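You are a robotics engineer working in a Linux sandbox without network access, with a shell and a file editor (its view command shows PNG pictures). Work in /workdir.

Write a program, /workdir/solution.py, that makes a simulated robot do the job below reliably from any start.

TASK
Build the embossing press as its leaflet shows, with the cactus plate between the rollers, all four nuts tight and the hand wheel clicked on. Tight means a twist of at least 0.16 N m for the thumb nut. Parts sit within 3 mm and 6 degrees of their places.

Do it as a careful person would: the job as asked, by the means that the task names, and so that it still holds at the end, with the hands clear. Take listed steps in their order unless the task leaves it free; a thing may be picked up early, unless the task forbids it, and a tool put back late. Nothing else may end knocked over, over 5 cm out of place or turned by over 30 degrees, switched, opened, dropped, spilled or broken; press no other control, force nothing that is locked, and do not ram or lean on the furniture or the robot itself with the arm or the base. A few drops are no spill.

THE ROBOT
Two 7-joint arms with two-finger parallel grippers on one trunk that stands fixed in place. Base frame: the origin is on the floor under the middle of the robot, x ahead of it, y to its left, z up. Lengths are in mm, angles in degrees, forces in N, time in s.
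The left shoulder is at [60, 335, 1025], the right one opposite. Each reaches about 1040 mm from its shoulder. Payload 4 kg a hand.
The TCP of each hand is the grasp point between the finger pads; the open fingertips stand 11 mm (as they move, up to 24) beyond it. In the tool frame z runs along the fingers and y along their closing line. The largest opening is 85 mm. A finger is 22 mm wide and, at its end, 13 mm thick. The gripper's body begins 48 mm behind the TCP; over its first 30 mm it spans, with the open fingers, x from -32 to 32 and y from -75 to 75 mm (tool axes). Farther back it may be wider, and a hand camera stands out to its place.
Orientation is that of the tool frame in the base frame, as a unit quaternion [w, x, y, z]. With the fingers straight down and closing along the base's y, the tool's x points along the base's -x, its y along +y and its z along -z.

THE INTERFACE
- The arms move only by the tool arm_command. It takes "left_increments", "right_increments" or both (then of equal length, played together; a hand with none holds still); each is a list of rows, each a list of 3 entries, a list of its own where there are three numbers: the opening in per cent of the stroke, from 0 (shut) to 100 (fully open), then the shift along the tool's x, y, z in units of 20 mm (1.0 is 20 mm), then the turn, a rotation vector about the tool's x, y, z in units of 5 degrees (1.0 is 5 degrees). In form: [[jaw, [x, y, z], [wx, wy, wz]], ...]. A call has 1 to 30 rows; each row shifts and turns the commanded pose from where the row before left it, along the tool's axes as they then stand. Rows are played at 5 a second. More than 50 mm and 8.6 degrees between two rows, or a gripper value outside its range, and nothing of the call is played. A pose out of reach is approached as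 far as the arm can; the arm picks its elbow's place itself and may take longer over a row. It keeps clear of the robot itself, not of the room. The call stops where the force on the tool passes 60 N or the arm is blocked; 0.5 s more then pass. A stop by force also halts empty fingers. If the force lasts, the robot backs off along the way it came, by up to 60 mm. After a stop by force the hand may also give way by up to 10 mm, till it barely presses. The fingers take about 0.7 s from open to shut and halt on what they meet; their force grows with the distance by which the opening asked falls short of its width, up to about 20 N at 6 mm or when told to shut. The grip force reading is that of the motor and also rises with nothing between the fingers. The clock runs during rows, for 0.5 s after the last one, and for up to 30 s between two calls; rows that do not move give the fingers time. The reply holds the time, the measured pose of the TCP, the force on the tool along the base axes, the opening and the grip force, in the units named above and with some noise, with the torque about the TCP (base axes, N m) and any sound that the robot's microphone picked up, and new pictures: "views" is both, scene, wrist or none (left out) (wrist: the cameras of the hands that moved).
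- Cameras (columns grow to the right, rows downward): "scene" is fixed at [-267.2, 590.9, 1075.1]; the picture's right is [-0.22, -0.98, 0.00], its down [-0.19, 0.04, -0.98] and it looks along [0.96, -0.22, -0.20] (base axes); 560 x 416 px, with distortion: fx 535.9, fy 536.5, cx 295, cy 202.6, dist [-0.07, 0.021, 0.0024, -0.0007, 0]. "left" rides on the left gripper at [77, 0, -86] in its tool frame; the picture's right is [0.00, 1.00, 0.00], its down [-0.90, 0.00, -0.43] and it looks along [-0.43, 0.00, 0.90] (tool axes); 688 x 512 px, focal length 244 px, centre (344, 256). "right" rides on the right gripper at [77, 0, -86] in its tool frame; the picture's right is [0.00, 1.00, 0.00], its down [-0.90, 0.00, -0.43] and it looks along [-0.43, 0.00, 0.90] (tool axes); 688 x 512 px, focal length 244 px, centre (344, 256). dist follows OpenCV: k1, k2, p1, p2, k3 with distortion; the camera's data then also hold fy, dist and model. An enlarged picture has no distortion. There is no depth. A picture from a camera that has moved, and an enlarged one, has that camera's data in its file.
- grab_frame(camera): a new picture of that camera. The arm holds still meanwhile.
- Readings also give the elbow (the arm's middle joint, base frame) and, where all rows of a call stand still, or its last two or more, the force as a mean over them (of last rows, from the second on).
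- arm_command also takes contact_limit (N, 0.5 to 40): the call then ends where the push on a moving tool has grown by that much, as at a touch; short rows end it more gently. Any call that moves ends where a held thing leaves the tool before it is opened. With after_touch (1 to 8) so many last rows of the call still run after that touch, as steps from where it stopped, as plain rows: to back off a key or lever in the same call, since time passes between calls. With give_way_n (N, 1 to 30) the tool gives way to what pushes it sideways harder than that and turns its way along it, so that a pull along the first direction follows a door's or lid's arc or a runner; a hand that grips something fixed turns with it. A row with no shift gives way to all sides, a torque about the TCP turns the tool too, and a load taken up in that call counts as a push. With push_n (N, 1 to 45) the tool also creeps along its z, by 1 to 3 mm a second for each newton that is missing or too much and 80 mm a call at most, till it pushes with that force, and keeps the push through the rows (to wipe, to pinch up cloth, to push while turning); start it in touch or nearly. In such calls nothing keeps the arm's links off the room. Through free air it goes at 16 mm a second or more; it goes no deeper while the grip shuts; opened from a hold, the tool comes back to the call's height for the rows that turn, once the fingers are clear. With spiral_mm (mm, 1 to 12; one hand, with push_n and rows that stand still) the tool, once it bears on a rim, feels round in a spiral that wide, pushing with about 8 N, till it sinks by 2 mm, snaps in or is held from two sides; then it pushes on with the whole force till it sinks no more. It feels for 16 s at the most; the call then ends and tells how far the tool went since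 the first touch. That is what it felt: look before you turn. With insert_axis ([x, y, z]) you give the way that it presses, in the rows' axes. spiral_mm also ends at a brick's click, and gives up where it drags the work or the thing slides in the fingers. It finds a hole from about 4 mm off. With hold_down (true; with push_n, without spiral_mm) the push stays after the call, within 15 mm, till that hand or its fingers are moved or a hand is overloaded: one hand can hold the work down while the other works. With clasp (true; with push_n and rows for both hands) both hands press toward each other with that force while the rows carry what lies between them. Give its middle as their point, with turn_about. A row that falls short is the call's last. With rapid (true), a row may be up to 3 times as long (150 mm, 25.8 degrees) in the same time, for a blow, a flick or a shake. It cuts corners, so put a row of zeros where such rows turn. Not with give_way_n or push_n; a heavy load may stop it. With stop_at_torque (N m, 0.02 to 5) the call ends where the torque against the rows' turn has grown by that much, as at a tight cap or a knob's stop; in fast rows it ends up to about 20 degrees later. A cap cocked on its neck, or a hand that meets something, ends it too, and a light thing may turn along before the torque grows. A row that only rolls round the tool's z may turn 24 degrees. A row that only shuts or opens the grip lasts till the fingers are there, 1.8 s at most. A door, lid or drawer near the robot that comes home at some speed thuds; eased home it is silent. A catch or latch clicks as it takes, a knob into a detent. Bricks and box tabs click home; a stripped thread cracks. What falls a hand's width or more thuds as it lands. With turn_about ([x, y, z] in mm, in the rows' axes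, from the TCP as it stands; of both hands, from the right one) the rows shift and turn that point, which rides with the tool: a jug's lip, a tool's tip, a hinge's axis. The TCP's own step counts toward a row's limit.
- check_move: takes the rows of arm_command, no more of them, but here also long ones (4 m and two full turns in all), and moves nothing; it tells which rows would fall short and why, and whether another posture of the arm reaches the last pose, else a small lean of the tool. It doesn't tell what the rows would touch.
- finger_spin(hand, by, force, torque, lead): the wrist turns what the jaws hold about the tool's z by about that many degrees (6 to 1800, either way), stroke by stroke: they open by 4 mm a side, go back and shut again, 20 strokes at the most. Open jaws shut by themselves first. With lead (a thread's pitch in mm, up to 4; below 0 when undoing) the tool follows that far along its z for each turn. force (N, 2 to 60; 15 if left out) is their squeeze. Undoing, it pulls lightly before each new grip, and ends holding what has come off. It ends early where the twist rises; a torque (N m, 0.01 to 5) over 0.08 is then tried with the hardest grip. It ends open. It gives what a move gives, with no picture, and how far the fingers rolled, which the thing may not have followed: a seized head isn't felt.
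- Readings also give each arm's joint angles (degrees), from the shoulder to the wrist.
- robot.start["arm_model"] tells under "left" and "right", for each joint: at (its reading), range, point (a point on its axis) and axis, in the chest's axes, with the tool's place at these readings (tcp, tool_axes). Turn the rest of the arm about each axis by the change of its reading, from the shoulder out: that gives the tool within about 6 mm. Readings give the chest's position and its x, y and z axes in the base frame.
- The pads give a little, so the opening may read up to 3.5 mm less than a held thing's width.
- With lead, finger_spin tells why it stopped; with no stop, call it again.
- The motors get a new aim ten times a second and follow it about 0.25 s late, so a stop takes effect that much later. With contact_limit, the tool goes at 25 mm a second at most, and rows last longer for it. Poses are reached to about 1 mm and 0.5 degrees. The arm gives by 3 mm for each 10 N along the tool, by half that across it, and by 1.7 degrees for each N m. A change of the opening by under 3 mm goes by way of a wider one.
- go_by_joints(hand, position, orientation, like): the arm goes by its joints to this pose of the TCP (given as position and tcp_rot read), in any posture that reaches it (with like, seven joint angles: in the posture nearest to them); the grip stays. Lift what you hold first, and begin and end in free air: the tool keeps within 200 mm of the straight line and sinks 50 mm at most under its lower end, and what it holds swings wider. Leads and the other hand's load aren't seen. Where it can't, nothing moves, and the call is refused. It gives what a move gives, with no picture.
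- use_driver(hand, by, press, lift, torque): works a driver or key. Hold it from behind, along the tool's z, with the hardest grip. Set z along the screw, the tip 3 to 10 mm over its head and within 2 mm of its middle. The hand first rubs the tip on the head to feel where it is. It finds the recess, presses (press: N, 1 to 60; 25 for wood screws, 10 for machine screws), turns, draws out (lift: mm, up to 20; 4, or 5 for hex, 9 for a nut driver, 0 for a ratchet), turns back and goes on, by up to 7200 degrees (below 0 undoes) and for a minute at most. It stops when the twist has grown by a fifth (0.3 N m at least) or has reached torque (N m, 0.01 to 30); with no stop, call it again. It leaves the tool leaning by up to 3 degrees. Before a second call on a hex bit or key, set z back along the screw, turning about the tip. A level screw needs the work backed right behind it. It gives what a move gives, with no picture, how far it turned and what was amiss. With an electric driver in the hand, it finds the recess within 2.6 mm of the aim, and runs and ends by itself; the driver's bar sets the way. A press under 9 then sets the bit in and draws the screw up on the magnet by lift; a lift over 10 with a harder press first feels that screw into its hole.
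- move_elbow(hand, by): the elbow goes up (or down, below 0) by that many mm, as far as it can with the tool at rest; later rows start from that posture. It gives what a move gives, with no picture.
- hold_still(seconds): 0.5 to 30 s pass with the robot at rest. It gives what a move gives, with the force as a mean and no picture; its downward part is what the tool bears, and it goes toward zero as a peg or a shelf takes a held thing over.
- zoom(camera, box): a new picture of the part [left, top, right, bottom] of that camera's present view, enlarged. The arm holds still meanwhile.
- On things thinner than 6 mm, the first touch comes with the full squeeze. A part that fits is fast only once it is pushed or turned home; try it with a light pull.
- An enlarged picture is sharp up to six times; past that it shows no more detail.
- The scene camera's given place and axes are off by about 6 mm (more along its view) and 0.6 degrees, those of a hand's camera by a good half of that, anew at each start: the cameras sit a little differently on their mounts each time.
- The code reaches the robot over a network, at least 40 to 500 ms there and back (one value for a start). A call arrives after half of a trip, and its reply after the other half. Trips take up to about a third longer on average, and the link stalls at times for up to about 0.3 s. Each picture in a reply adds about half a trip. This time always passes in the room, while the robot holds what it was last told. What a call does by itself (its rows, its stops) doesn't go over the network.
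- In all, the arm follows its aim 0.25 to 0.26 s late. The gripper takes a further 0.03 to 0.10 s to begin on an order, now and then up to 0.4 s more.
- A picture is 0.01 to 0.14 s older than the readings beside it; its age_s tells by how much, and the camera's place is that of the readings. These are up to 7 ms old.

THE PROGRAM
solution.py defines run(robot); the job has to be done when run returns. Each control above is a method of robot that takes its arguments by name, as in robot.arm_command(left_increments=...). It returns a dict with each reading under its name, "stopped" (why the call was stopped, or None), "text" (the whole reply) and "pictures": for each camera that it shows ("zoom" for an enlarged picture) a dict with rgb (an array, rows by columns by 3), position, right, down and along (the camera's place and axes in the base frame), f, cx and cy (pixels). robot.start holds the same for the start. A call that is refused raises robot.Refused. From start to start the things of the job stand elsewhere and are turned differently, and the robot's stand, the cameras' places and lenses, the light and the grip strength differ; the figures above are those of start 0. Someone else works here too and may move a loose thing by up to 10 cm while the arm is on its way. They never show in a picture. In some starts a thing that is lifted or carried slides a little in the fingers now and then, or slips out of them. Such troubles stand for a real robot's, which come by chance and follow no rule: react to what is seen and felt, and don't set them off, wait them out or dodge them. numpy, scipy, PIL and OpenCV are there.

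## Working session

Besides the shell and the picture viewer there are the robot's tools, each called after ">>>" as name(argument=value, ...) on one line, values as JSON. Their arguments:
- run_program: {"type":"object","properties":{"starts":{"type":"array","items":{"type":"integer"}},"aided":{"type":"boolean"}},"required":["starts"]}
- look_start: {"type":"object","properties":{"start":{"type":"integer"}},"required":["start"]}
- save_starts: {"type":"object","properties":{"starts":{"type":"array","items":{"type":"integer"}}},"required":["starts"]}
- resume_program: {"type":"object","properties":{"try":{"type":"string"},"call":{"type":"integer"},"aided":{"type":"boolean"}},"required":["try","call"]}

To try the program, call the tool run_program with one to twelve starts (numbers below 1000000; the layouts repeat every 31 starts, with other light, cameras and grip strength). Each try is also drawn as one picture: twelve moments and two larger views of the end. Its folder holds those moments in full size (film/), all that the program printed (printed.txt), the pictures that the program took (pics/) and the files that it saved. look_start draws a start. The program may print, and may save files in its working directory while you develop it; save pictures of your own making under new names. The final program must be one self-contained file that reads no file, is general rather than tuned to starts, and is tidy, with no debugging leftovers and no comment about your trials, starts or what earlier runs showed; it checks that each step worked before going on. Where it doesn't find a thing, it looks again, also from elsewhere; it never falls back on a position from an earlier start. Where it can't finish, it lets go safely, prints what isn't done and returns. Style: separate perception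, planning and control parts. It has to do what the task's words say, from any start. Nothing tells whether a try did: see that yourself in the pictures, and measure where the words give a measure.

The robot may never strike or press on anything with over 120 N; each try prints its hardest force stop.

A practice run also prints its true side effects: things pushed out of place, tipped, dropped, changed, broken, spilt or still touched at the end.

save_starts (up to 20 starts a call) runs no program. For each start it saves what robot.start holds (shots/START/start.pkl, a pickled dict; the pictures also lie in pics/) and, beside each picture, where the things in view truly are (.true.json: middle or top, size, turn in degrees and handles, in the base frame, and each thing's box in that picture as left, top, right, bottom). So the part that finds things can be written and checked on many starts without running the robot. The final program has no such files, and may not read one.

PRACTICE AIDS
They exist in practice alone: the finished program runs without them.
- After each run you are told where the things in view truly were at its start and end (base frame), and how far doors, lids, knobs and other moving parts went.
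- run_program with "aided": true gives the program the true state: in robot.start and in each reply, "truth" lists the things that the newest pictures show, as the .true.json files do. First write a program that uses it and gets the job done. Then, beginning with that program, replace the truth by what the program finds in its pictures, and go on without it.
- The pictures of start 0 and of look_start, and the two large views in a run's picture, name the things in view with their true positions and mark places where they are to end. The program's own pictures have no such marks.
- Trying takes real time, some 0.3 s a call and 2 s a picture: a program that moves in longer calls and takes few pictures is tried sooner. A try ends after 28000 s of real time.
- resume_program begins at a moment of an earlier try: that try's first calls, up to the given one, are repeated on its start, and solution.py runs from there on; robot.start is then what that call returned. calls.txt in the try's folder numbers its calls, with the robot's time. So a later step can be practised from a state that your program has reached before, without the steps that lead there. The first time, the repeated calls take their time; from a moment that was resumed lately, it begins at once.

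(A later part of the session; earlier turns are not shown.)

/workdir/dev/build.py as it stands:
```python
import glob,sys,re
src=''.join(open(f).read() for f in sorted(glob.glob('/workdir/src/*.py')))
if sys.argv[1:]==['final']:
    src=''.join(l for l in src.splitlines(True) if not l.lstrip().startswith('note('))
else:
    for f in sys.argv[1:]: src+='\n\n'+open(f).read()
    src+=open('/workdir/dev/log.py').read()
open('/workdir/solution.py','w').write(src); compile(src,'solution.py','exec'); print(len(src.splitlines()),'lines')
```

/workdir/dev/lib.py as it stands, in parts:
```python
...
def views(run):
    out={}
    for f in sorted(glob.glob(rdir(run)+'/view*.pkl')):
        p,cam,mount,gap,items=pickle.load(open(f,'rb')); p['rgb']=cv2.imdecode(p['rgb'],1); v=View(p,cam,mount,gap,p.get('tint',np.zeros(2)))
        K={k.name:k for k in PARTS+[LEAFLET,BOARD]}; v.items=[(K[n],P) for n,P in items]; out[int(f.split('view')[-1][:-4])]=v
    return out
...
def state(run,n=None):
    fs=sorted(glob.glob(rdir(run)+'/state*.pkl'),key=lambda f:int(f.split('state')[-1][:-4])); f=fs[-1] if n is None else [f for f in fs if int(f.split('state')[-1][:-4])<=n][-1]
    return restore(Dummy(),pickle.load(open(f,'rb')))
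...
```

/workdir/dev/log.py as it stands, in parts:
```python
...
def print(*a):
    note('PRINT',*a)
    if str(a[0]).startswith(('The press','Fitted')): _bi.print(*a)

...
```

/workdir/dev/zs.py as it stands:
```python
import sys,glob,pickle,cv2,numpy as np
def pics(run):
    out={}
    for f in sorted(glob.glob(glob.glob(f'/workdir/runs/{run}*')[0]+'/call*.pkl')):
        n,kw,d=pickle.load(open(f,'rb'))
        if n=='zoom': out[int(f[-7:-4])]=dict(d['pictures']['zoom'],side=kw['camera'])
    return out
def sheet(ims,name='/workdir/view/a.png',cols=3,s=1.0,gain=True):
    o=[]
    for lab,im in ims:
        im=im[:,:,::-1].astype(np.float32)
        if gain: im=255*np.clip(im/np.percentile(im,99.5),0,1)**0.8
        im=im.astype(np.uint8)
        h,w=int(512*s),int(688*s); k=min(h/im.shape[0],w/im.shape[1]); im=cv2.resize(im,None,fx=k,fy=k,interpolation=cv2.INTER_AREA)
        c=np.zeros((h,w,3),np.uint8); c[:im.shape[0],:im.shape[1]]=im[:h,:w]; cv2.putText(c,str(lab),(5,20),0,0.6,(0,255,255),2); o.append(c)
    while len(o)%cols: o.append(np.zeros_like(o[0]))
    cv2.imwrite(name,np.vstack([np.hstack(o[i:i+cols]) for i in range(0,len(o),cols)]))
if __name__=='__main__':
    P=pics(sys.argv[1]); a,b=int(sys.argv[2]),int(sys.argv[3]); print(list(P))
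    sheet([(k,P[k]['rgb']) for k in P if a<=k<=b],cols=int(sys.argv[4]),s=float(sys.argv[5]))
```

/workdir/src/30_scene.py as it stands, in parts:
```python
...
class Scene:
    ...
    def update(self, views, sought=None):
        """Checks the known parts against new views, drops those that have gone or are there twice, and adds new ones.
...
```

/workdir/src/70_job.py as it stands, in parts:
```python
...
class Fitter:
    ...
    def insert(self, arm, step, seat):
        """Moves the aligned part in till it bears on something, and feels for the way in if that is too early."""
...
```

```bash
cd /workdir && export OMP_NUM_THREADS=1 OPENBLAS_NUM_THREADS=1 && python3 dev/build.py && (python3 -m pyflakes solution.py 2>&1 | head) ; cat dev/plan.py; ls runs/029_start181/state* | head -20; cat dev/evalscene.py | head -40
```

```text
2942 lines
python3.13: No module named pyflakes
import sys; sys.path.insert(0,'/workdir/dev')
from lib import *
def desc(tr): return tr and f'{tr.arm.side} w{tr.width} grip {inverse(tr.hold)[:3,3].round(1)} tilt {angle(tr.take.tool[:3,2],-Z):.0f} {angle(tr.leave.tool[:3,2],-Z):.0f} open {tr.take.opening-tr.width:.0f} {tr.leave.opening-tr.width:.0f} cost {tr.cost:.0f} firm {tr.firm} to {show(tr.place).round()}'
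def plan_all(b,verbose=True,routes=True):
    sc=b.scene; T=[time.time()]
    def say(*a):
        print(*a,f'{time.time()-T[0]:.0f}s',flush=True)
    def go(arm,goal,what):
        if routes and not Routes(arm,goal,b.lookout.obstacles()).first(): say('  NO ROUTE',what,show(goal).round())
        arm.aim=goal; arm.joints=Posture(arm.shoulder,goal).joints
    def carry(th,tr,end):
        arm=tr.arm; go(arm,pose(Routes.OPEN_AIR,pointing(-Z,unit((Routes.OPEN_AIR-arm.shoulder[:3,3])*[1,1,0])))if 0 else parking_poses(arm)[0],'park') if 0 else None
        arm.gap=FULL_GAP; go(arm,tr.take.tool@shift(z=-APPROACH),'reach')
        sc.things.remove(th); arm.load=Load(th.kind,tr.hold,tr.width,0); arm.gap=tr.width
        arm.aim=moved(tr.take.tool,tr.lift); arm.joints=Posture(arm.shoulder,arm.aim).joints
        go(arm,end,'carry'); arm.load=None; arm.gap=FULL_GAP
        arm.aim=tr.leave.tool@shift(z=-APPROACH); arm.joints=Posture(arm.shoulder,arm.aim).joints
    def relay(th,tr):
        skew=difference(th.kind.nearest(tr.take.tool@tr.hold,th.place),th.place)[1]
        if verbose or skew>5 or tr.cost>75 or not tr.firm or th.kind is not cur[0].kind: say(' ',cur[0].name,'STAGE',th.kind.name,show(th.place)[[0,1,3]].round(),f'skew {skew:.0f}',desc(tr))
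        carry(th,tr,moved(tr.leave.tool,LIFT*Z)); sc.things.append(Thing(th.kind,th.kind.settled(tr.place))); n[0]+=1
    def install(step,th,tr):
        if verbose or tr.cost>75 or not tr.firm or tr.arm is not b.arms[0]: say(' ',step.name,show(th.place)[:2].round(),desc(tr))
        carry(th,tr,moved(tr.leave.tool,-step.standoff*step.way)); sc.seated[step]=Thing(step.kind,step.seat); return True
    def drag(th,d):
        say('  DRAG',th.kind.name,show(th.place).round(),d.arm.side,show(d.tool).round(),d.way.round()); d.arm.gap=0; go(d.arm,moved(d.tool,LIFT*Z),'drag'); th.place=moved(th.place,d.way); d.arm.gap=FULL_GAP
        d.arm.aim=moved(d.tool,d.way+LIFT*Z); d.arm.joints=Posture(d.arm.shoulder,d.arm.aim).joints
    b.handler.drag=drag
    b.lookout.inspect=lambda th:th; b.lookout.hunt=lambda *a:None; b.handler.relay=relay; b.fitter.install=install
    cur=[None]; n=[0]
    for step in b.open_steps():
        cur[0]=step
        for k in range(8):
            try: b.attempt(step)
            except Trouble as e:
                say(' ',step.name,'TROUBLE',e,[show(t.place).round() for t in sc.all(step.kind) if t.failures])
                if not sc.all(step.kind) or min(t.failures for t in sc.all(step.kind))>=len(sc.all(step.kind)): break
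            if step in sc.seated: break
        if step not in sc.seated: say(' ',step.name,'FAILED'); sc.seated[step]=Thing(step.kind,step.seat); sc.things=[t for t in sc.things if not(t.kind is step.kind and t.failures)]
    say('  stagings',n[0])
if __name__=='__main__':
    for a in sys.argv[1:]:
        r,*n=a.split(','); print('==',a); plan_all(state(r,*map(int,n)),False)
runs/029_start181/state023.pkl
runs/029_start181/state048.pkl
runs/029_start181/state072.pkl
runs/029_start181/state095.pkl
runs/029_start181/state121.pkl
runs/029_start181/state144.pkl
runs/029_start181/state167.pkl
runs/029_start181/state194.pkl
runs/029_start181/state218.pkl
runs/029_start181/state231.pkl
runs/029_start181/state255.pkl
runs/029_start181/state280.pkl
runs/029_start181/state305.pkl
runs/029_start181/state330.pkl
runs/029_start181/state366.pkl
runs/029_start181/state394.pkl
runs/029_start181/state415.pkl
runs/029_start181/state446.pkl
runs/029_start181/state472.pkl
runs/029_start181/state503.pkl
import sys; sys.path.insert(0,'/workdir/dev')
import lib
from lib import *
D=pickle.load(open('/workdir/dev/cal12.pkl','rb'))
args=sys.argv[1:]; verbose='-v' in args; args=[a for a in args if a!='-v']
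if verbose: lib.note=print
ims=[]
for s in map(int,args):
    side,m,F,rec=D[s]; V=old_views(f'012_start{s}',F,{side:m}); sc=Scene(); t=time.time()
    sc.things+=[Thing(LEAFLET,p) for p in find_leaflets([V[rec[k]] for k in range(5)])]
    for k in (3,4): sc.update([V[rec[k]]],[BOARD])
    for k in range(5):
        if verbose: print('view',k)
        sc.update([V[rec[k]]])
    T={(n,tuple(apply(inverse(F),c))):t for (n,c),t in truth(s).items()}; out=[]; used=set()
    for th in sc.things:
        p=show(th.place); key=th.kind.name.split()[-1]
        c=[(length(np.array(c)-th.position),n,c) for (n,c) in T if th.kind.name.split()[-1] in n and (key!='roller' or th.kind.name==n) and (key!='block' or ('wheel' in n)==('wheel' in th.kind.name))]
        tilt=angle(th.place[:3,2],Z); e=min(c) if c else (99,None,None)
        if e[0]<20:
            used.add(e[1:]); q=th.position+(th.place[:3,1]*(-9.5 if th.kind is STEEL_ROLLER else 3.75 if th.kind is WHEEL else 0)); d=q-e[2]; tt=T[e[1:]].get('tilt',0)
            if th.kind.round_axis is Y: tt=tilt
            bad=length(d)>4.5 or min(abs(tilt-tt),abs(180-tilt-tt) if th.kind in (FEED_TABLE,CAP_BAR) else 99)>5 or th.score<.6
            if bad and th.kind in PARTS or verbose: out.append(f'{th.kind.name} {th.score:.2f} d{d.round().astype(int).tolist()} tilt {tilt:.0f}/{tt:.0f}')
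        elif th.kind in PARTS: out.append(f'EXTRA {th.kind.name} {th.score:.2f} {p.round().astype(int).tolist()}')
    out+=[f'MISSING {n} {np.round(c).astype(int).tolist()}' for (n,c) in T if (n,c) not in used and any(k in n for k in('bearing','l roller','k roller','feed','embossing plate','cap bar','nut','hand wheel'))]
    print(s,f'{time.time()-t:.0f}s','; '.join(out))
    ims+=[(f'{s}/{k}',draw(V[rec[k]],[(t.kind.shape,t.place) for t in sc.things],r=16)) for k in range(5)]
    ims.append(('plan',np.dstack([sc.wood*255,sc.bare*160,sc.bare*160]).astype(np.uint8)[::-1]))
    pickle.dump((F,side,[(t.kind.name,t.place,t.score,t.pixel) for t in sc.things],sc.bare,sc.wood),open(f'/tmp/scene{s}.pkl','wb'))
sheet(ims[:12],cols=3 if len(ims)==6 else 4,s=.9 if len(ims)==6 else .7,gain=False)
```

```bash
cd /workdir && export OMP_NUM_THREADS=1 OPENBLAS_NUM_THREADS=1 && cat dev/lib.py | head -60; cat > /tmp/chk.py <<'E'
import sys; sys.path.insert(0,'/workdir/dev')
from lib import *
b=state('029_start181',23)
print([(t.kind.name,round(t.score,2)) for t in b.scene.things])
V=views('029_start181')
ks=[k for k in sorted(V) if k<=23][-5:]
for k in ks: b.scene.update([V[k]])
print([(t.kind.name,round(t.score,2)) for t in b.scene.things])
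E
time python3 /tmp/chk.py; time python3 dev/plan.py 029_start181,23
```

```text
import glob,sys,pickle,json,os,time
_src=''.join(open(f).read() for f in sorted(glob.glob('/workdir/src/*.py')))
open('/tmp/_sol.py','w').write(_src)
exec(compile(_src,'/tmp/_sol.py','exec'))
sys.path.insert(0,'/workdir/dev')
from zs import sheet
np.set_printoptions(precision=2,suppress=True,linewidth=170)
def qpose(d,s):
    q=d[s+'_tcp_rot']; return pose(d[s+'_position'],Rotation.from_quat([*q[1:],q[0]]).as_matrix())
def given(p): return pose(p['position'],Rotation.from_matrix(np.array([p[k] for k in ('right','down','along')]).T).as_matrix())
def bright(rgb):
    im=rgb.astype(np.float32); return np.ascontiguousarray((255*np.clip(im/np.percentile(im,99.5),0,1)**.8).astype(np.uint8))
def draw(view,items,im=None,hand=False,col=(255,0,255),r=12):
    im=bright(view.rgb) if im is None else im
    for shape,place in items:
        P,_=shape.edges(apply(inverse(place),view.eye))
        for u in view.project(apply(place,P)):
            if abs(u).max()<3000: cv2.circle(im,tuple(np.round(u*16).astype(int).tolist()),r,col,-1,cv2.LINE_AA,4)
    if hand:
        c,_=cv2.findContours((view.clear<.5).astype(np.uint8),cv2.RETR_LIST,cv2.CHAIN_APPROX_NONE); cv2.drawContours(im,c,-1,(0,255,0),1)
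    return im
def show(T): return np.r_[T[:3,3],Rotation.from_matrix(T[:3,:3]).as_euler('ZYX',degrees=True)].round(2)
def truth(s):
    th={}
    for c in ['scene','left','right']:
        for t in json.load(open(f'/workdir/shots/{s%31}/pics/000_{c}.true.json'))['things']:
            th[(t['name'],tuple(t.get('centre',t.get('top',[]))))]=t
    return th
def note(*a): pass
def rdir(run): return sorted(glob.glob(f'/workdir/runs/{run}' if '_' in str(run) else f'/workdir/runs/*_start{run}'))[-1]
def calls(run):
    out={}
    for f in sorted(glob.glob(rdir(run)+'/call*.pkl')):
        n,kw,d=pickle.load(open(f,'rb'))
        for p in (d.get('pictures') or {}).values():
            if p['rgb'].ndim<3: p['rgb']=cv2.imdecode(p['rgb'],1)
        out[int(f.split('call')[-1][:-4])]=(n,kw,d)
    return out
def old_views(run,F,mounts={}):
    out={}
    for i,(n,kw,d) in calls(run).items():
        if 'left_position' in d: last=d
        if n in('zoom','grab_frame') and kw['camera']!='scene':
            s=kw['camera']; p=list(d['pictures'].values())[0]; m=mounts.get(s,np.eye(4)); out[i]=View(p,inverse(F)@given(p)@m,CAMERA@m,last[s+'_finger_gap'])
    return out
def views(run):
    out={}
    for f in sorted(glob.glob(rdir(run)+'/view*.pkl')):
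        p,cam,mount,gap,items=pickle.load(open(f,'rb')); p['rgb']=cv2.imdecode(p['rgb'],1); v=View(p,cam,mount,gap,p.get('tint',np.zeros(2)))
        K={k.name:k for k in PARTS+[LEAFLET,BOARD]}; v.items=[(K[n],P) for n,P in items]; out[int(f.split('view')[-1][:-4])]=v
    return out
exec('def _state('+open('/workdir/dev/log.py').read().split('def _state(')[1])
class Dummy: _n=0
def state(run,n=None):
    fs=sorted(glob.glob(rdir(run)+'/state*.pkl'),key=lambda f:int(f.split('state')[-1][:-4])); f=fs[-1] if n is None else [f for f in fs if int(f.split('state')[-1][:-4])<=n][-1]
    return restore(Dummy(),pickle.load(open(f,'rb')))
def crop(v,p,r,n=360,items=(),gam=.6):
    p=np.array(p,float); c=v.project(p[None])[0]; s=n/2/(r/v.pixel_size(p))
    M=np.array([[s,0,n/2-s*c[0]],[0,s,n/2-s*c[1]]]); im=(255*np.clip(v.rgb/np.percentile(v.rgb,92),0,1)**gam).astype(np.uint8)
    im=cv2.warpAffine(im,M,(n,n),flags=cv2.INTER_CUBIC)
[('leaflet', 1.0), ('leaflet', 1.0), ('garden board', np.float64(0.67)), ('cactus plate', 0.88), ('hand wheel', 0.77), ('black roller', 0.74), ('feed table', 0.94), ('feed table', 0.76), ('cap bar', 0.7), ('cap bar', 0.9), ('bearing block', np.float64(0.85)), ('bearing block', 0.84), ('bearing block', 0.82), ('bearing block', 0.84), ('thumb nut', np.float64(0.5)), ('thumb nut', 0.69), ('thumb nut', 0.7), ('thumb nut', 0.71), ('steel roller', np.float64(0.69))]
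[('leaflet', 1.0), ('leaflet', 1.0), ('garden board', np.float64(0.67)), ('cactus plate', 0.9), ('hand wheel', 0.78), ('black roller', 0.74), ('feed table', 0.94), ('feed table', 0.76), ('cap bar', 0.9), ('cap bar', 0.83), ('bearing block', np.float64(0.85)), ('bearing block', 0.85), ('bearing block', 0.84), ('bearing block', 0.82), ('thumb nut', 0.72), ('thumb nut', np.float64(0.5)), ('thumb nut', 0.7), ('thumb nut', 0.69), ('steel roller', np.float64(0.8))]
== 029_start181,23
  right feed table STAGE hand wheel [248. 110.   6.] skew 0 right w55 grip [  0.    5.  -13.5] tilt 0 0 open 16 16 cost 2 firm True to [170. -33.  28. 180.   0. 180.] 18s
  right feed table STAGE feed table [-288.  124.  -99.] skew 15 right w54 grip [-23.1   0.  -16.1] tilt 35 45 open 28 16 cost 81 firm True to [329.  -6.   7.   0.   0. 180.] 44s
  DRAG feed table [ 335.  137.    3. -103.   -0.   -0.] right [333. 113.  32. 149.   7. 167.] [-23. -87.   0.] 53s
  front cap bar STAGE cap bar [-280.  287.  -58.] skew 8 left w16 grip [-18.9   0.  -24.6] tilt 39 38 open 12 16 cost 146 firm False to [179.  39.  14.  60.   0. 180.] 84s
  thumb nut 2 STAGE thumb nut [-358.  120. -180.] skew 0 left w24 grip [ 0.   4.  26.7] tilt 0 0 open 16 16 cost 60 firm False to [-154.  -24.    7.  -45.    0.    0.] 119s
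  stagings 7 166s
real	0m15.460s
user	0m14.818s
sys	0m0.549s

real	2m47.375s
user	2m42.104s
sys	0m0.660s
```

>>> run_program(starts=[182,183,185,186,187,188,189,190,194,203,206,215])

```text
start 182: the program ran to its end; ended at 1827 s after 573 calls; force stops 0; side effects: none; picture: runs/030_start182/film.png
truly, at the start (base frame, mm): brass bearing block middle [427.0, 337.0, 756.0], turned 135.0 degrees; brass bearing block middle [628.0, 263.0, 756.0], turned -131.0 degrees; brass bearing block middle [562.0, 255.0, 756.0], turned 93.0 degrees; brass bearing block middle [665.0, 226.0, 756.0], turned 130.0 degrees; steel roller middle [351.0, 467.0, 761.0], turned -73.0 degrees; black roller middle [341.0, 533.0, 761.0], turned -73.0 degrees; cactus embossing plate middle [599.0, 442.0, 759.0], turned -47.0 degrees; feed table middle [499.0, 781.0, 743.0], turned -53.0 degrees; yellow cap bar middle [839.0, 334.0, 745.0], turned 19.0 degrees; feed table middle [730.0, 129.0, 743.0], turned 77.0 degrees; yellow cap bar middle [385.0, 633.0, 745.0], turned -48.0 degrees; thumb nut middle [357.0, 704.0, 747.0], turned 45.0 degrees; thumb nut middle [424.0, 662.0, 747.0], turned -52.0 degrees; thumb nut middle [404.0, 740.0, 747.0], turned 33.0 degrees; thumb nut middle [466.0, 720.0, 747.0], turned 66.0 degrees; red hand wheel middle [783.0, 247.0, 771.0], turned -66.0 degrees
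truly, at the end (base frame, mm): brass bearing block middle [548.0, 407.0, 766.0], turned -45.0 degrees; brass bearing block middle [549.0, 406.0, 799.0], turned 135.0 degrees; brass bearing block middle [492.0, 350.0, 766.0], turned 135.0 degrees; brass bearing block middle [492.0, 350.0, 799.0], turned 135.0 degrees; steel roller middle [514.0, 372.0, 777.0], turned -45.0 degrees; black roller middle [521.0, 378.0, 809.0], turned -45.0 degrees; cactus embossing plate middle [520.0, 379.0, 793.0], turned -45.0 degrees; feed table middle [561.0, 337.0, 787.0], turned 135.0 degrees; yellow cap bar middle [492.0, 351.0, 820.0], turned -45.0 degrees; feed table middle [478.0, 420.0, 787.0], turned 135.0 degrees; yellow cap bar middle [548.0, 406.0, 820.0], turned -45.0 degrees; thumb nut middle [471.0, 370.0, 832.0], turned -49.0 degrees; thumb nut middle [528.0, 427.0, 832.0], turned -110.0 degrees; thumb nut middle [569.0, 386.0, 832.0], turned -39.0 degrees; thumb nut middle [512.0, 329.0, 832.0], turned 116.0 degrees; red hand wheel middle [473.0, 331.0, 777.0], turned -45.0 degrees
The press is built.

start 183: the program ran to its end; ended at 2104 s after 704 calls; force stops 0; side effects: none; picture: runs/030_start183/film.png
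truly, at the start (base frame, mm): brass bearing block middle [668.0, -315.0, 756.0], turned 40.0 degrees; brass bearing block middle [546.0, -400.0, 756.0], turned 80.0 degrees; brass bearing block middle [544.0, -202.0, 756.0], turned -138.0 degrees; brass bearing block middle [551.0, -93.0, 756.0], turned 50.0 degrees; steel roller middle [609.0, 43.0, 761.0], turned -86.0 degrees; black roller middle [614.0, 109.0, 761.0], turned -86.0 degrees; cactus embossing plate middle [742.0, -121.0, 759.0], turned -87.0 degrees; feed table middle [644.0, -36.0, 751.0], turned 161.0 degrees; yellow cap bar middle [810.0, -410.0, 745.0], turned 66.0 degrees; feed table middle [660.0, -415.0, 743.0], turned 78.0 degrees; yellow cap bar middle [697.0, 173.0, 745.0], turned 6.0 degrees; thumb nut middle [873.0, 142.0, 747.0], turned -4.0 degrees; thumb nut middle [739.0, 114.0, 747.0], turned -11.0 degrees; thumb nut middle [821.0, 183.0, 747.0], turned 11.0 degrees; thumb nut middle [822.0, 116.0, 747.0], turned 161.0 degrees; red hand wheel middle [743.0, -400.0, 771.0], turned -96.0 degrees
truly, at the end (base frame, mm): brass bearing block middle [595.0, -150.0, 799.0], turned 90.0 degrees; brass bearing block middle [595.0, -150.0, 766.0], turned 90.0 degrees; brass bearing block middle [675.0, -150.0, 799.0], turned -90.0 degrees; steel roller middle [626.0, -150.0, 777.0], turned -90.0 degrees; black roller middle [636.0, -149.0, 809.0], turned -90.0 degrees; cactus embossing plate middle [634.0, -149.0, 793.0], turned -90.0 degrees; feed table middle [635.0, -92.0, 787.0], turned -90.0 degrees; yellow cap bar middle [676.0, -150.0, 820.0], turned -90.0 degrees; feed table middle [635.0, -208.0, 787.0], turned 90.0 degrees; yellow cap bar middle [595.0, -149.0, 820.0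], turned 90.0 degrees; thumb nut middle [595.0, -121.0, 832.0], turned -34.0 degrees; thumb nut middle [675.0, -121.0, 832.0], turned 8.0 degrees; thumb nut middle [595.0, -179.0, 832.0], turned -81.0 degrees; thumb nut middle [675.0, -179.0, 832.0], turned 129.0 degrees; red hand wheel middle [568.0, -150.0, 777.0], turned -90.0 degrees; picket fence middle [558.0, 485.0, 780.0], turned -90.0 degrees
The press is built.

start 185: the program ran to its end; ended at 1987 s after 647 calls; force stops 0; side effects: none; picture: runs/030_start185/film.png
truly, at the start (base frame, mm): brass bearing block middle [520.0, -476.0, 756.0], turned 121.0 degrees; brass bearing block middle [622.0, -455.0, 756.0], turned 87.0 degrees; brass bearing block middle [671.0, -293.0, 756.0], turned 17.0 degrees; brass bearing block middle [586.0, -385.0, 756.0], turned -134.0 degrees; steel roller middle [580.0, 49.0, 761.0], turned -94.0 degrees; black roller middle [593.0, 114.0, 761.0], turned -94.0 degrees; cactus embossing plate middle [727.0, -63.0, 759.0], turned 87.0 degrees; feed table middle [908.0, 186.0, 753.0], turned 12.0 degrees; yellow cap bar middle [819.0, -475.0, 745.0], turned 133.0 degrees; feed table middle [746.0, -305.0, 759.0], turned -86.0 degrees; yellow cap bar middle [927.0, 175.0, 745.0], turned 152.0 degrees; thumb nut middle [707.0, 76.0, 747.0], turned 30.0 degrees; thumb nut middle [765.0, 79.0, 747.0], turned -117.0 degrees; thumb nut middle [758.0, 235.0, 747.0], turned 30.0 degrees; thumb nut middle [713.0, 140.0, 747.0], turned -14.0 degrees; red hand wheel middle [660.0, -381.0, 771.0], turned -74.0 degrees
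truly, at the end (base frame, mm): brass bearing block middle [675.0, -150.0, 766.0], turned 90.0 degrees; brass bearing block middle [595.0, -150.0, 766.0], turned 90.0 degrees; brass bearing block middle [595.0, -150.0, 799.0], turned 90.0 degrees; brass bearing block middle [675.0, -150.0, 799.0], turned -90.0 degrees; steel roller middle [626.0, -150.0, 777.0], turned -90.0 degrees; black roller middle [636.0, -149.0, 809.0], turned -90.0 degrees; cactus embossing plate middle [635.0, -150.0, 793.0], turned -90.0 degrees; feed table middle [635.0, -92.0, 787.0], turned -90.0 degrees; yellow cap bar middle [675.0, -150.0, 820.0], turned -90.0 degrees; feed table middle [635.0, -208.0, 787.0], turned 90.0 degrees; yellow cap bar middle [594.0, -150.0, 820.0], turned 90.0 degrees; thumb nut middle [675.0, -121.0, 832.0], turned -74.0 degrees; thumb nut middle [675.0, -179.0, 832.0], turned 148.0 degrees; thumb nut middle [595.0, -179.0, 832.0], turned -120.0 degrees; thumb nut middle [595.0, -121.0, 832.0], turned -121.0 degrees; red hand wheel middle [569.0, -150.0, 777.0], turned -90.0 degrees
The press is built.

start 186: the program ran to its end; ended at 1958 s after 602 calls; force stops 0; side effects: none; picture: runs/030_start186/film.png
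truly, at the start (base frame, mm): brass bearing block middle [429.0, 345.0, 756.0], turned -129.0 degrees; brass bearing block middle [578.0, 229.0, 756.0], turned -50.0 degrees; brass bearing block middle [886.0, 174.0, 756.0], turned 93.0 degrees; brass bearing block middle [721.0, 81.0, 756.0], turned 48.0 degrees; steel roller middle [393.0, 401.0, 761.0], turned -45.0 degrees; black roller middle [353.0, 455.0, 761.0], turned -45.0 degrees; cactus embossing plate middle [635.0, 418.0, 759.0], turned -45.0 degrees; feed table middle [426.0, 563.0, 749.0], turned 159.0 degrees; yellow cap bar middle [688.0, 209.0, 745.0], turned -99.0 degrees; feed table middle [767.0, 185.0, 743.0], turned 140.0 degrees; yellow cap bar middle [386.0, 553.0, 745.0], turned -21.0 degrees; thumb nut middle [601.0, 636.0, 747.0], turned 35.0 degrees; thumb nut middle [465.0, 479.0, 747.0], turned 15.0 degrees; thumb nut middle [448.0, 649.0, 747.0], turned 29.0 degrees; thumb nut middle [531.0, 610.0, 747.0], turned 72.0 degrees; red hand wheel middle [817.0, 242.0, 771.0], turned -45.0 degrees
truly, at the end (base frame, mm): brass bearing block middle [527.0, 314.0, 799.0], turned 135.0 degrees; brass bearing block middle [584.0, 371.0, 766.0], turned -45.0 degrees; brass bearing block middle [584.0, 371.0, 799.0], turned 135.0 degrees; brass bearing block middle [527.0, 314.0, 766.0], turned -45.0 degrees; steel roller middle [549.0, 336.0, 777.0], turned -45.0 degrees; black roller middle [556.0, 343.0, 809.0], turned -45.0 degrees; cactus embossing plate middle [555.0, 343.0, 793.0], turned -45.0 degrees; feed table middle [596.0, 302.0, 787.0], turned 136.0 degrees; yellow cap bar middle [526.0, 315.0, 820.0], turned -45.0 degrees; feed table middle [513.0, 384.0, 787.0], turned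 -45.0 degrees; yellow cap bar middle [583.0, 371.0, 820.0], turned -45.0 degrees; thumb nut middle [547.0, 294.0, 832.0], turned -125.0 degrees; thumb nut middle [563.0, 392.0, 832.0], turned -26.0 degrees; thumb nut middle [604.0, 351.0, 832.0], turned -47.0 degrees; thumb nut middle [506.0, 335.0, 832.0], turned -3.0 degrees; red hand wheel middle [509.0, 296.0, 777.0], turned -45.0 degrees
The press is built.

start 187: the program ran to its end; ended at 2612 s after 650 calls; force stops 0; side effects: none; picture: runs/030_start187/film.png
truly, at the start (base frame, mm): brass bearing block middle [571.0, -341.0, 756.0], turned 17.0 degrees; brass bearing block middle [591.0, -288.0, 756.0], turned -82.0 degrees; brass bearing block middle [527.0, -95.0, 756.0], turned 35.0 degrees; brass bearing block middle [537.0, -241.0, 756.0], turned 65.0 degrees; steel roller middle [597.0, 83.0, 761.0], turned -111.0 degrees; black roller middle [630.0, 141.0, 761.0], turned -111.0 degrees; cactus embossing plate middle [743.0, -83.0, 759.0], turned -95.0 degrees; feed table middle [786.0, 176.0, 757.0], turned 82.0 degrees; yellow cap bar middle [604.0, -403.0, 751.0], turned 130.0 degrees; feed table middle [596.0, -446.0, 743.0], turned 62.0 degrees; yellow cap bar middle [842.0, 263.0, 745.0], turned -168.0 degrees; thumb nut middle [874.0, 163.0, 747.0], turned 10.0 degrees; thumb nut middle [761.0, 145.0, 747.0], turned 23.0 degrees; thumb nut middle [756.0, 262.0, 747.0], turned -36.0 degrees; red hand wheel middle [767.0, -382.0, 771.0], turned -101.0 degrees; picket fence middle [558.0, 535.0, 780.0], turned -90.0 degrees
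truly, at the end (base frame, mm): brass bearing block middle [595.0, -100.0, 766.0], turned 90.0 degrees; brass bearing block middle [595.0, -100.0, 799.0], turned 90.0 degrees; brass bearing block middle [675.0, -100.0, 799.0], turned 90.0 degrees; steel roller middle [626.0, -100.0, 777.0], turned -90.0 degrees; black roller middle [635.0, -100.0, 809.0], turned -90.0 degrees; cactus embossing plate middle [633.0, -100.0, 793.0], turned -90.0 degrees; feed table middle [635.0, -158.0, 787.0], turned 90.0 degrees; yellow cap bar middle [675.0, -100.0, 820.0], turned -90.0 degrees; feed table middle [635.0, -42.0, 787.0], turned 90.0 degrees; yellow cap bar middle [595.0, -99.0, 820.0], turned -90.0 degrees; thumb nut middle [595.0, -129.0, 832.0], turned -11.0 degrees; thumb nut middle [675.0, -71.0, 832.0], turned 56.0 degrees; thumb nut middle [595.0, -71.0, 832.0], turned -143.0 degrees; thumb nut middle [675.0, -129.0, 832.0], turned -86.0 degrees; red hand wheel middle [569.0, -100.0, 777.0], turned -90.0 degrees; picket fence middle [558.0, 535.0, 780.0], turned -90.0 degrees
The press is built.

start 188: the program ran to its end; ended at 2319 s after 735 calls; force stops 0; side effects: none; picture: runs/030_start188/film.png
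truly, at the start (base frame, mm): brass bearing block middle [584.0, -446.0, 756.0], turned -171.0 degrees; brass bearing block middle [587.0, -288.0, 756.0], turned -115.0 degrees; brass bearing block middle [576.0, -223.0, 756.0], turned -27.0 degrees; brass bearing block middle [824.0, -444.0, 756.0], turned 160.0 degrees; steel roller middle [583.0, 94.0, 761.0], turned -76.0 degrees; black roller middle [576.0, 160.0, 761.0], turned -76.0 degrees; cactus embossing plate middle [750.0, -100.0, 759.0], turned -90.0 degrees; feed table middle [909.0, 178.0, 743.0], turned -116.0 degrees; yellow cap bar middle [672.0, -269.0, 751.0], turned 172.0 degrees; feed table middle [686.0, -284.0, 743.0], turned -77.0 degrees; yellow cap bar middle [547.0, -82.0, 745.0], turned 137.0 degrees; thumb nut middle [682.0, 207.0, 747.0], turned 5.0 degrees; thumb nut middle [756.0, 133.0, 747.0], turned -21.0 degrees; thumb nut middle [751.0, 224.0, 747.0], turned -4.0 degrees; thumb nut middle [692.0, 99.0, 747.0], turned 12.0 degrees; red hand wheel middle [667.0, -429.0, 771.0], turned -117.0 degrees
truly, at the end (base frame, mm): brass bearing block middle [675.0, -100.0, 799.0], turned -90.0 degrees; brass bearing block middle [675.0, -100.0, 766.0], turned -90.0 degrees; brass bearing block middle [595.0, -100.0, 766.0], turned 90.0 degrees; brass bearing block middle [595.0, -100.0, 799.0], turned -90.0 degrees; steel roller middle [626.0, -100.0, 777.0], turned -90.0 degrees; black roller middle [635.0, -100.0, 809.0], turned -90.0 degrees; cactus embossing plate middle [636.0, -100.0, 793.0], turned -90.0 degrees; feed table middle [635.0, -158.0, 787.0], turned -90.0 degrees; yellow cap bar middle [675.0, -100.0, 820.0], turned -90.0 degrees; feed table middle [635.0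, -42.0, 787.0], turned -90.0 degrees; yellow cap bar middle [596.0, -99.0, 820.0], turned -90.0 degrees; thumb nut middle [595.0, -71.0, 832.0], turned -71.0 degrees; thumb nut middle [675.0, -129.0, 832.0], turned -121.0 degrees; thumb nut middle [595.0, -129.0, 832.0], turned -122.0 degrees; thumb nut middle [675.0, -71.0, 832.0], turned 29.0 degrees; red hand wheel middle [569.0, -100.0, 777.0], turned -90.0 degrees
The press is built.

start 189: the program ran to its end; ended at 1823 s after 530 calls; force stops 0; side effects: none; picture: runs/030_start189/film.png
truly, at the start (base frame, mm): brass bearing block middle [736.0, 84.0, 756.0], turned -117.0 degrees; brass bearing block middle [905.0, 150.0, 756.0], turned -22.0 degrees; brass bearing block middle [622.0, 156.0, 756.0], turned -100.0 degrees; brass bearing block middle [666.0, 85.0, 756.0], turned -34.0 degrees; steel roller middle [431.0, 433.0, 761.0], turned -36.0 degrees; black roller middle [383.0, 480.0, 761.0], turned -36.0 degrees; cactus embossing plate middle [672.0, 389.0, 759.0], turned -45.0 degrees; feed table middle [564.0, 667.0, 751.0], turned 38.0 degrees; yellow cap bar middle [716.0, 204.0, 745.0], turned 97.0 degrees; feed table middle [692.0, 240.0, 753.0], turned -114.0 degrees; yellow cap bar middle [473.0, 729.0, 745.0], turned -140.0 degrees; thumb nut middle [449.0, 583.0, 747.0], turned 33.0 degrees; thumb nut middle [489.0, 539.0, 747.0], turned -128.0 degrees; thumb nut middle [503.0, 669.0, 751.0], turned 63.0 degrees; thumb nut middle [550.0, 620.0, 747.0], turned 55.0 degrees; red hand wheel middle [856.0, 199.0, 771.0], turned -51.0 degrees
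truly, at the end (base frame, mm): brass bearing block middle [619.0, 336.0, 799.0], turned 135.0 degrees; brass bearing block middle [562.0, 279.0, 799.0], turned 135.0 degrees; brass bearing block middle [619.0, 336.0, 766.0], turned -45.0 degrees; brass bearing block middle [562.0, 279.0, 766.0], turned -45.0 degrees; steel roller middle [584.0, 302.0, 777.0], turned -45.0 degrees; black roller middle [590.0, 308.0, 809.0], turned -45.0 degrees; cactus embossing plate middle [591.0, 307.0, 793.0], turned -45.0 degrees; feed table middle [550.0, 349.0, 787.0], turned -45.0 degrees; yellow cap bar middle [562.0, 280.0, 820.0], turned 135.0 degrees; feed table middle [631.0, 266.0, 787.0], turned -45.0 degrees; yellow cap bar middle [618.0, 336.0, 820.0], turned 135.0 degrees; thumb nut middle [598.0, 356.0, 832.0], turned -26.0 degrees; thumb nut middle [639.0, 315.0, 832.0], turned 172.0 degrees; thumb nut middle [583.0, 259.0, 832.0], turned 24.0 degrees; thumb nut middle [542.0, 300.0, 832.0], turned 19.0 degrees; red hand wheel middle [543.0, 261.0, 777.0], turned -45.0 degrees
The press is built.

start 190: the program ran to its end; ended at 1113 s after 491 calls; force stops 0; side effects: ep plate is still touched; picture: runs/030_start190/film.png
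truly, at the start (base frame, mm): brass bearing block middle [692.0, 274.0, 756.0], turned -64.0 degrees; brass bearing block middle [562.0, 258.0, 756.0], turned 105.0 degrees; brass bearing block middle [659.0, 175.0, 756.0], turned 24.0 degrees; brass bearing block middle [712.0, 142.0, 756.0], turned -141.0 degrees; steel roller middle [368.0, 541.0, 761.0], turned -36.0 degrees; black roller middle [320.0, 587.0, 761.0], turned -36.0 degrees; cactus embossing plate middle [571.0, 486.0, 759.0], turned 131.0 degrees; feed table middle [450.0, 758.0, 750.0], turned -109.0 degrees; yellow cap bar middle [877.0, 343.0, 745.0], turned 58.0 degrees; feed table middle [596.0, 338.0, 748.0], turned -138.0 degrees; yellow cap bar middle [302.0, 672.0, 745.0], turned 31.0 degrees; thumb nut middle [325.0, 759.0, 747.0], turned 52.0 degrees; thumb nut middle [377.0, 671.0, 747.0], turned 28.0 degrees; thumb nut middle [414.0, 768.0, 750.0], turned 51.0 degrees; thumb nut middle [427.0, 712.0, 747.0], turned 44.0 degrees; red hand wheel middle [749.0, 232.0, 771.0], turned -42.0 degrees
truly, at the end (base frame, mm): brass bearing block middle [513.0, 442.0, 799.0], turned -45.0 degrees; brass bearing block middle [513.0, 442.0, 766.0], turned 135.0 degrees; brass bearing block middle [456.0, 385.0, 766.0], turned -45.0 degrees; brass bearing block middle [456.0, 385.0, 799.0], turned 135.0 degrees; steel roller middle [478.0, 407.0, 777.0], turned -45.0 degrees; black roller middle [470.0, 429.0, 820.0], turned -45.0 degrees; cactus embossing plate middle [482.0, 420.0, 806.0], turned -44.0 degrees; feed table middle [443.0, 455.0, 787.0], turned -45.0 degrees; yellow cap bar middle [627.0, 263.0, 745.0], turned 46.0 degrees; feed table middle [525.0, 373.0, 787.0], turned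 135.0 degrees; yellow cap bar middle [514.0, 444.0, 837.0], turned -43.0 degrees; thumb nut middle [325.0, 759.0, 747.0], turned 52.0 degrees; thumb nut middle [377.0, 671.0, 747.0], turned 28.0 degrees; thumb nut middle [414.0, 768.0, 750.0], turned 52.0 degrees; thumb nut middle [427.0, 712.0, 747.0], turned 44.0 degrees; red hand wheel middle [749.0, 232.0, 771.0], turned -42.0 degrees
solution.py:2794: UserWarning: Gimbal lock detected. Setting third angle to zero since it is not possible to uniquely determine all angles.
  self.handler.relay(thing, transfer)

start 194: the program ran to its end; ended at 1979 s after 592 calls; force stops 0; side effects: none; picture: runs/030_start194/film.png
truly, at the start (base frame, mm): brass bearing block middle [296.0, -541.0, 756.0], turned 102.0 degrees; brass bearing block middle [351.0, -862.0, 756.0], turned -71.0 degrees; brass bearing block middle [296.0, -628.0, 756.0], turned 36.0 degrees; brass bearing block middle [245.0, -660.0, 756.0], turned 76.0 degrees; steel roller middle [489.0, -319.0, 761.0], turned -150.0 degrees; black roller middle [551.0, -294.0, 761.0], turned -150.0 degrees; cactus embossing plate middle [481.0, -565.0, 759.0], turned -131.0 degrees; feed table middle [669.0, -337.0, 752.0], turned 52.0 degrees; yellow cap bar middle [208.0, -741.0, 745.0], turned -56.0 degrees; feed table middle [152.0, -628.0, 743.0], turned 24.0 degrees; yellow cap bar middle [841.0, -371.0, 745.0], turned 141.0 degrees; thumb nut middle [728.0, -361.0, 747.0], turned -67.0 degrees; thumb nut middle [672.0, -375.0, 747.0], turned -68.0 degrees; thumb nut middle [765.0, -496.0, 747.0], turned -46.0 degrees; thumb nut middle [746.0, -423.0, 747.0], turned -144.0 degrees; red hand wheel middle [326.0, -800.0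, 771.0], turned -118.0 degrees
truly, at the end (base frame, mm): brass bearing block middle [443.0, -513.0, 766.0], turned -135.0 degrees; brass bearing block middle [386.0, -456.0, 799.0], turned 45.0 degrees; brass bearing block middle [386.0, -456.0, 766.0], turned 45.0 degrees; brass bearing block middle [443.0, -512.0, 799.0], turned -135.0 degrees; steel roller middle [408.0, -478.0, 777.0], turned -135.0 degrees; black roller middle [415.0, -484.0, 809.0], turned -135.0 degrees; cactus embossing plate middle [415.0, -485.0, 793.0], turned -135.0 degrees; feed table middle [455.0, -443.0, 787.0], turned -135.0 degrees; yellow cap bar middle [441.0, -513.0, 820.0], turned -135.0 degrees; feed table middle [373.0, -525.0, 787.0], turned -135.0 degrees; yellow cap bar middle [385.0, -457.0, 820.0], turned -135.0 degrees; thumb nut middle [365.0, -476.0, 832.0], turned -168.0 degrees; thumb nut middle [463.0, -492.0, 832.0], turned -109.0 degrees; thumb nut middle [406.0, -435.0, 832.0], turned 137.0 degrees; thumb nut middle [422.0, -533.0, 832.0], turned 158.0 degrees; red hand wheel middle [367.0, -437.0, 777.0], turned -135.0 degrees
The press is built.

start 203: the program ran to its end; ended at 2321 s after 786 calls; force stops 0; side effects: none; picture: runs/030_start203/film.png
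truly, at the start (base frame, mm): brass bearing block middle [630.0, -358.0, 756.0], turned -121.0 degrees; brass bearing block middle [677.0, -403.0, 756.0], turned -6.0 degrees; brass bearing block middle [580.0, -425.0, 756.0], turned -133.0 degrees; brass bearing block middle [633.0, -263.0, 756.0], turned -162.0 degrees; steel roller middle [625.0, 85.0, 761.0], turned -102.0 degrees; black roller middle [648.0, 147.0, 761.0], turned -102.0 degrees; cactus embossing plate middle [750.0, -100.0, 759.0], turned -90.0 degrees; feed table middle [916.0, 199.0, 743.0], turned -131.0 degrees; yellow cap bar middle [693.0, -259.0, 745.0], turned -115.0 degrees; feed table middle [564.0, -185.0, 750.0], turned 35.0 degrees; yellow cap bar middle [756.0, 301.0, 745.0], turned -119.0 degrees; thumb nut middle [740.0, 211.0, 747.0], turned 1.0 degrees; thumb nut middle [758.0, 137.0, 747.0], turned -19.0 degrees; thumb nut middle [790.0, 203.0, 747.0], turned -30.0 degrees; thumb nut middle [829.0, 149.0, 747.0], turned 34.0 degrees; red hand wheel middle [765.0, -393.0, 771.0], turned -76.0 degrees
truly, at the end (base frame, mm): brass bearing block middle [675.0, -100.0, 766.0], turned -90.0 degrees; brass bearing block middle [595.0, -100.0, 799.0], turned 90.0 degrees; brass bearing block middle [595.0, -100.0, 766.0], turned -90.0 degrees; brass bearing block middle [675.0, -100.0, 799.0], turned -90.0 degrees; steel roller middle [626.0, -100.0, 777.0], turned -90.0 degrees; black roller middle [636.0, -100.0, 809.0], turned -90.0 degrees; cactus embossing plate middle [636.0, -102.0, 793.0], turned -90.0 degrees; feed table middle [635.0, -158.0, 787.0], turned 90.0 degrees; yellow cap bar middle [675.0, -101.0, 820.0], turned -89.0 degrees; feed table middle [635.0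, -42.0, 787.0], turned 90.0 degrees; yellow cap bar middle [595.0, -99.0, 820.0], turned 90.0 degrees; thumb nut middle [675.0, -129.0, 832.0], turned -128.0 degrees; thumb nut middle [675.0, -71.0, 832.0], turned -93.0 degrees; thumb nut middle [595.0, -71.0, 832.0], turned 115.0 degrees; thumb nut middle [595.0, -129.0, 832.0], turned -10.0 degrees; red hand wheel middle [569.0, -100.0, 777.0], turned -90.0 degrees
The press is built.

start 206: the program ran to its end; ended at 2091 s after 633 calls; force stops 0; side effects: none; picture: runs/030_start206/film.png
truly, at the start (base frame, mm): brass bearing block middle [527.0, -171.0, 756.0], turned -114.0 degrees; brass bearing block middle [703.0, -419.0, 756.0], turned -8.0 degrees; brass bearing block middle [765.0, -449.0, 756.0], turned 97.0 degrees; brass bearing block middle [535.0, -53.0, 756.0], turned 135.0 degrees; steel roller middle [649.0, 107.0, 761.0], turned -73.0 degrees; black roller middle [638.0, 173.0, 761.0], turned -73.0 degrees; cactus embossing plate middle [753.0, -92.0, 759.0], turned -89.0 degrees; feed table middle [821.0, 167.0, 757.0], turned -21.0 degrees; yellow cap bar middle [578.0, -292.0, 745.0], turned 63.0 degrees; feed table middle [663.0, -325.0, 743.0], turned 179.0 degrees; yellow cap bar middle [932.0, 218.0, 745.0], turned 112.0 degrees; thumb nut middle [768.0, 229.0, 747.0], turned -5.0 degrees; thumb nut middle [759.0, 160.0, 747.0], turned -13.0 degrees; thumb nut middle [827.0, 219.0, 747.0], turned 15.0 degrees; red hand wheel middle [615.0, -406.0, 771.0], turned -91.0 degrees; wheel block middle [611.0, -404.0, 747.0], turned -91.0 degrees
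truly, at the end (base frame, mm): brass bearing block middle [675.0, -100.0, 766.0], turned -90.0 degrees; brass bearing block middle [675.0, -100.0, 799.0], turned -90.0 degrees; brass bearing block middle [595.0, -100.0, 799.0], turned 90.0 degrees; brass bearing block middle [595.0, -100.0, 766.0], turned -90.0 degrees; steel roller middle [626.0, -100.0, 777.0], turned -90.0 degrees; black roller middle [636.0, -99.0, 809.0], turned -90.0 degrees; cactus embossing plate middle [634.0, -101.0, 793.0], turned -90.0 degrees; feed table middle [635.0, -42.0, 787.0], turned 90.0 degrees; yellow cap bar middle [675.0, -99.0, 820.0], turned 90.0 degrees; feed table middle [635.0, -158.0, 787.0], turned -90.0 degrees; yellow cap bar middle [595.0, -100.0, 820.0], turned -90.0 degrees; thumb nut middle [675.0, -129.0, 832.0], turned -34.0 degrees; thumb nut middle [675.0, -71.0, 832.0], turned 29.0 degrees; thumb nut middle [595.0, -129.0, 832.0], turned -51.0 degrees; thumb nut middle [595.0, -71.0, 832.0], turned 10.0 degrees; red hand wheel middle [568.0, -99.0, 777.0], turned -90.0 degrees
The press is built.

start 215: the program ran to its end; ended at 2138 s after 639 calls; force stops 0; side effects: none; picture: runs/030_start215/film.png
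truly, at the start (base frame, mm): brass bearing block middle [560.0, -30.0, 756.0], turned 2.0 degrees; brass bearing block middle [618.0, -343.0, 756.0], turned 174.0 degrees; brass bearing block middle [561.0, -438.0, 756.0], turned -91.0 degrees; brass bearing block middle [556.0, -148.0, 756.0], turned -90.0 degrees; steel roller middle [620.0, 42.0, 761.0], turned -78.0 degrees; black roller middle [616.0, 108.0, 761.0], turned -78.0 degrees; cactus embossing plate middle [717.0, -108.0, 757.0], turned 95.0 degrees; feed table middle [888.0, 123.0, 743.0], turned 145.0 degrees; yellow cap bar middle [553.0, -294.0, 745.0], turned 124.0 degrees; feed table middle [582.0, -256.0, 753.0], turned -174.0 degrees; yellow cap bar middle [843.0, 218.0, 745.0], turned -137.0 degrees; thumb nut middle [747.0, 174.0, 747.0], turned -35.0 degrees; thumb nut middle [726.0, 102.0, 747.0], turned 19.0 degrees; thumb nut middle [820.0, 158.0, 747.0], turned 0.0 degrees; thumb nut middle [791.0, 111.0, 747.0], turned 40.0 degrees; red hand wheel middle [642.0, -452.0, 771.0], turned -109.0 degrees
truly, at the end (base frame, mm): brass bearing block middle [675.0, -150.0, 799.0], turned 90.0 degrees; brass bearing block middle [595.0, -150.0, 766.0], turned -90.0 degrees; brass bearing block middle [675.0, -150.0, 766.0], turned -90.0 degrees; brass bearing block middle [595.0, -150.0, 799.0], turned -90.0 degrees; steel roller middle [626.0, -150.0, 777.0], turned -90.0 degrees; black roller middle [635.0, -150.0, 809.0], turned -90.0 degrees; cactus embossing plate middle [635.0, -151.0, 793.0], turned -90.0 degrees; feed table middle [635.0, -92.0, 787.0], turned -90.0 degrees; yellow cap bar middle [675.0, -150.0, 820.0], turned -90.0 degrees; feed table middle [635.0, -208.0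, 787.0], turned -90.0 degrees; yellow cap bar middle [595.0, -150.0, 820.0], turned -90.0 degrees; thumb nut middle [595.0, -121.0, 832.0], turned -165.0 degrees; thumb nut middle [675.0, -121.0, 832.0], turned 25.0 degrees; thumb nut middle [595.0, -179.0, 832.0], turned 12.0 degrees; thumb nut middle [675.0, -179.0, 832.0], turned 70.0 degrees; red hand wheel middle [569.0, -150.0, 777.0], turned -90.0 degrees
The press is built.
```

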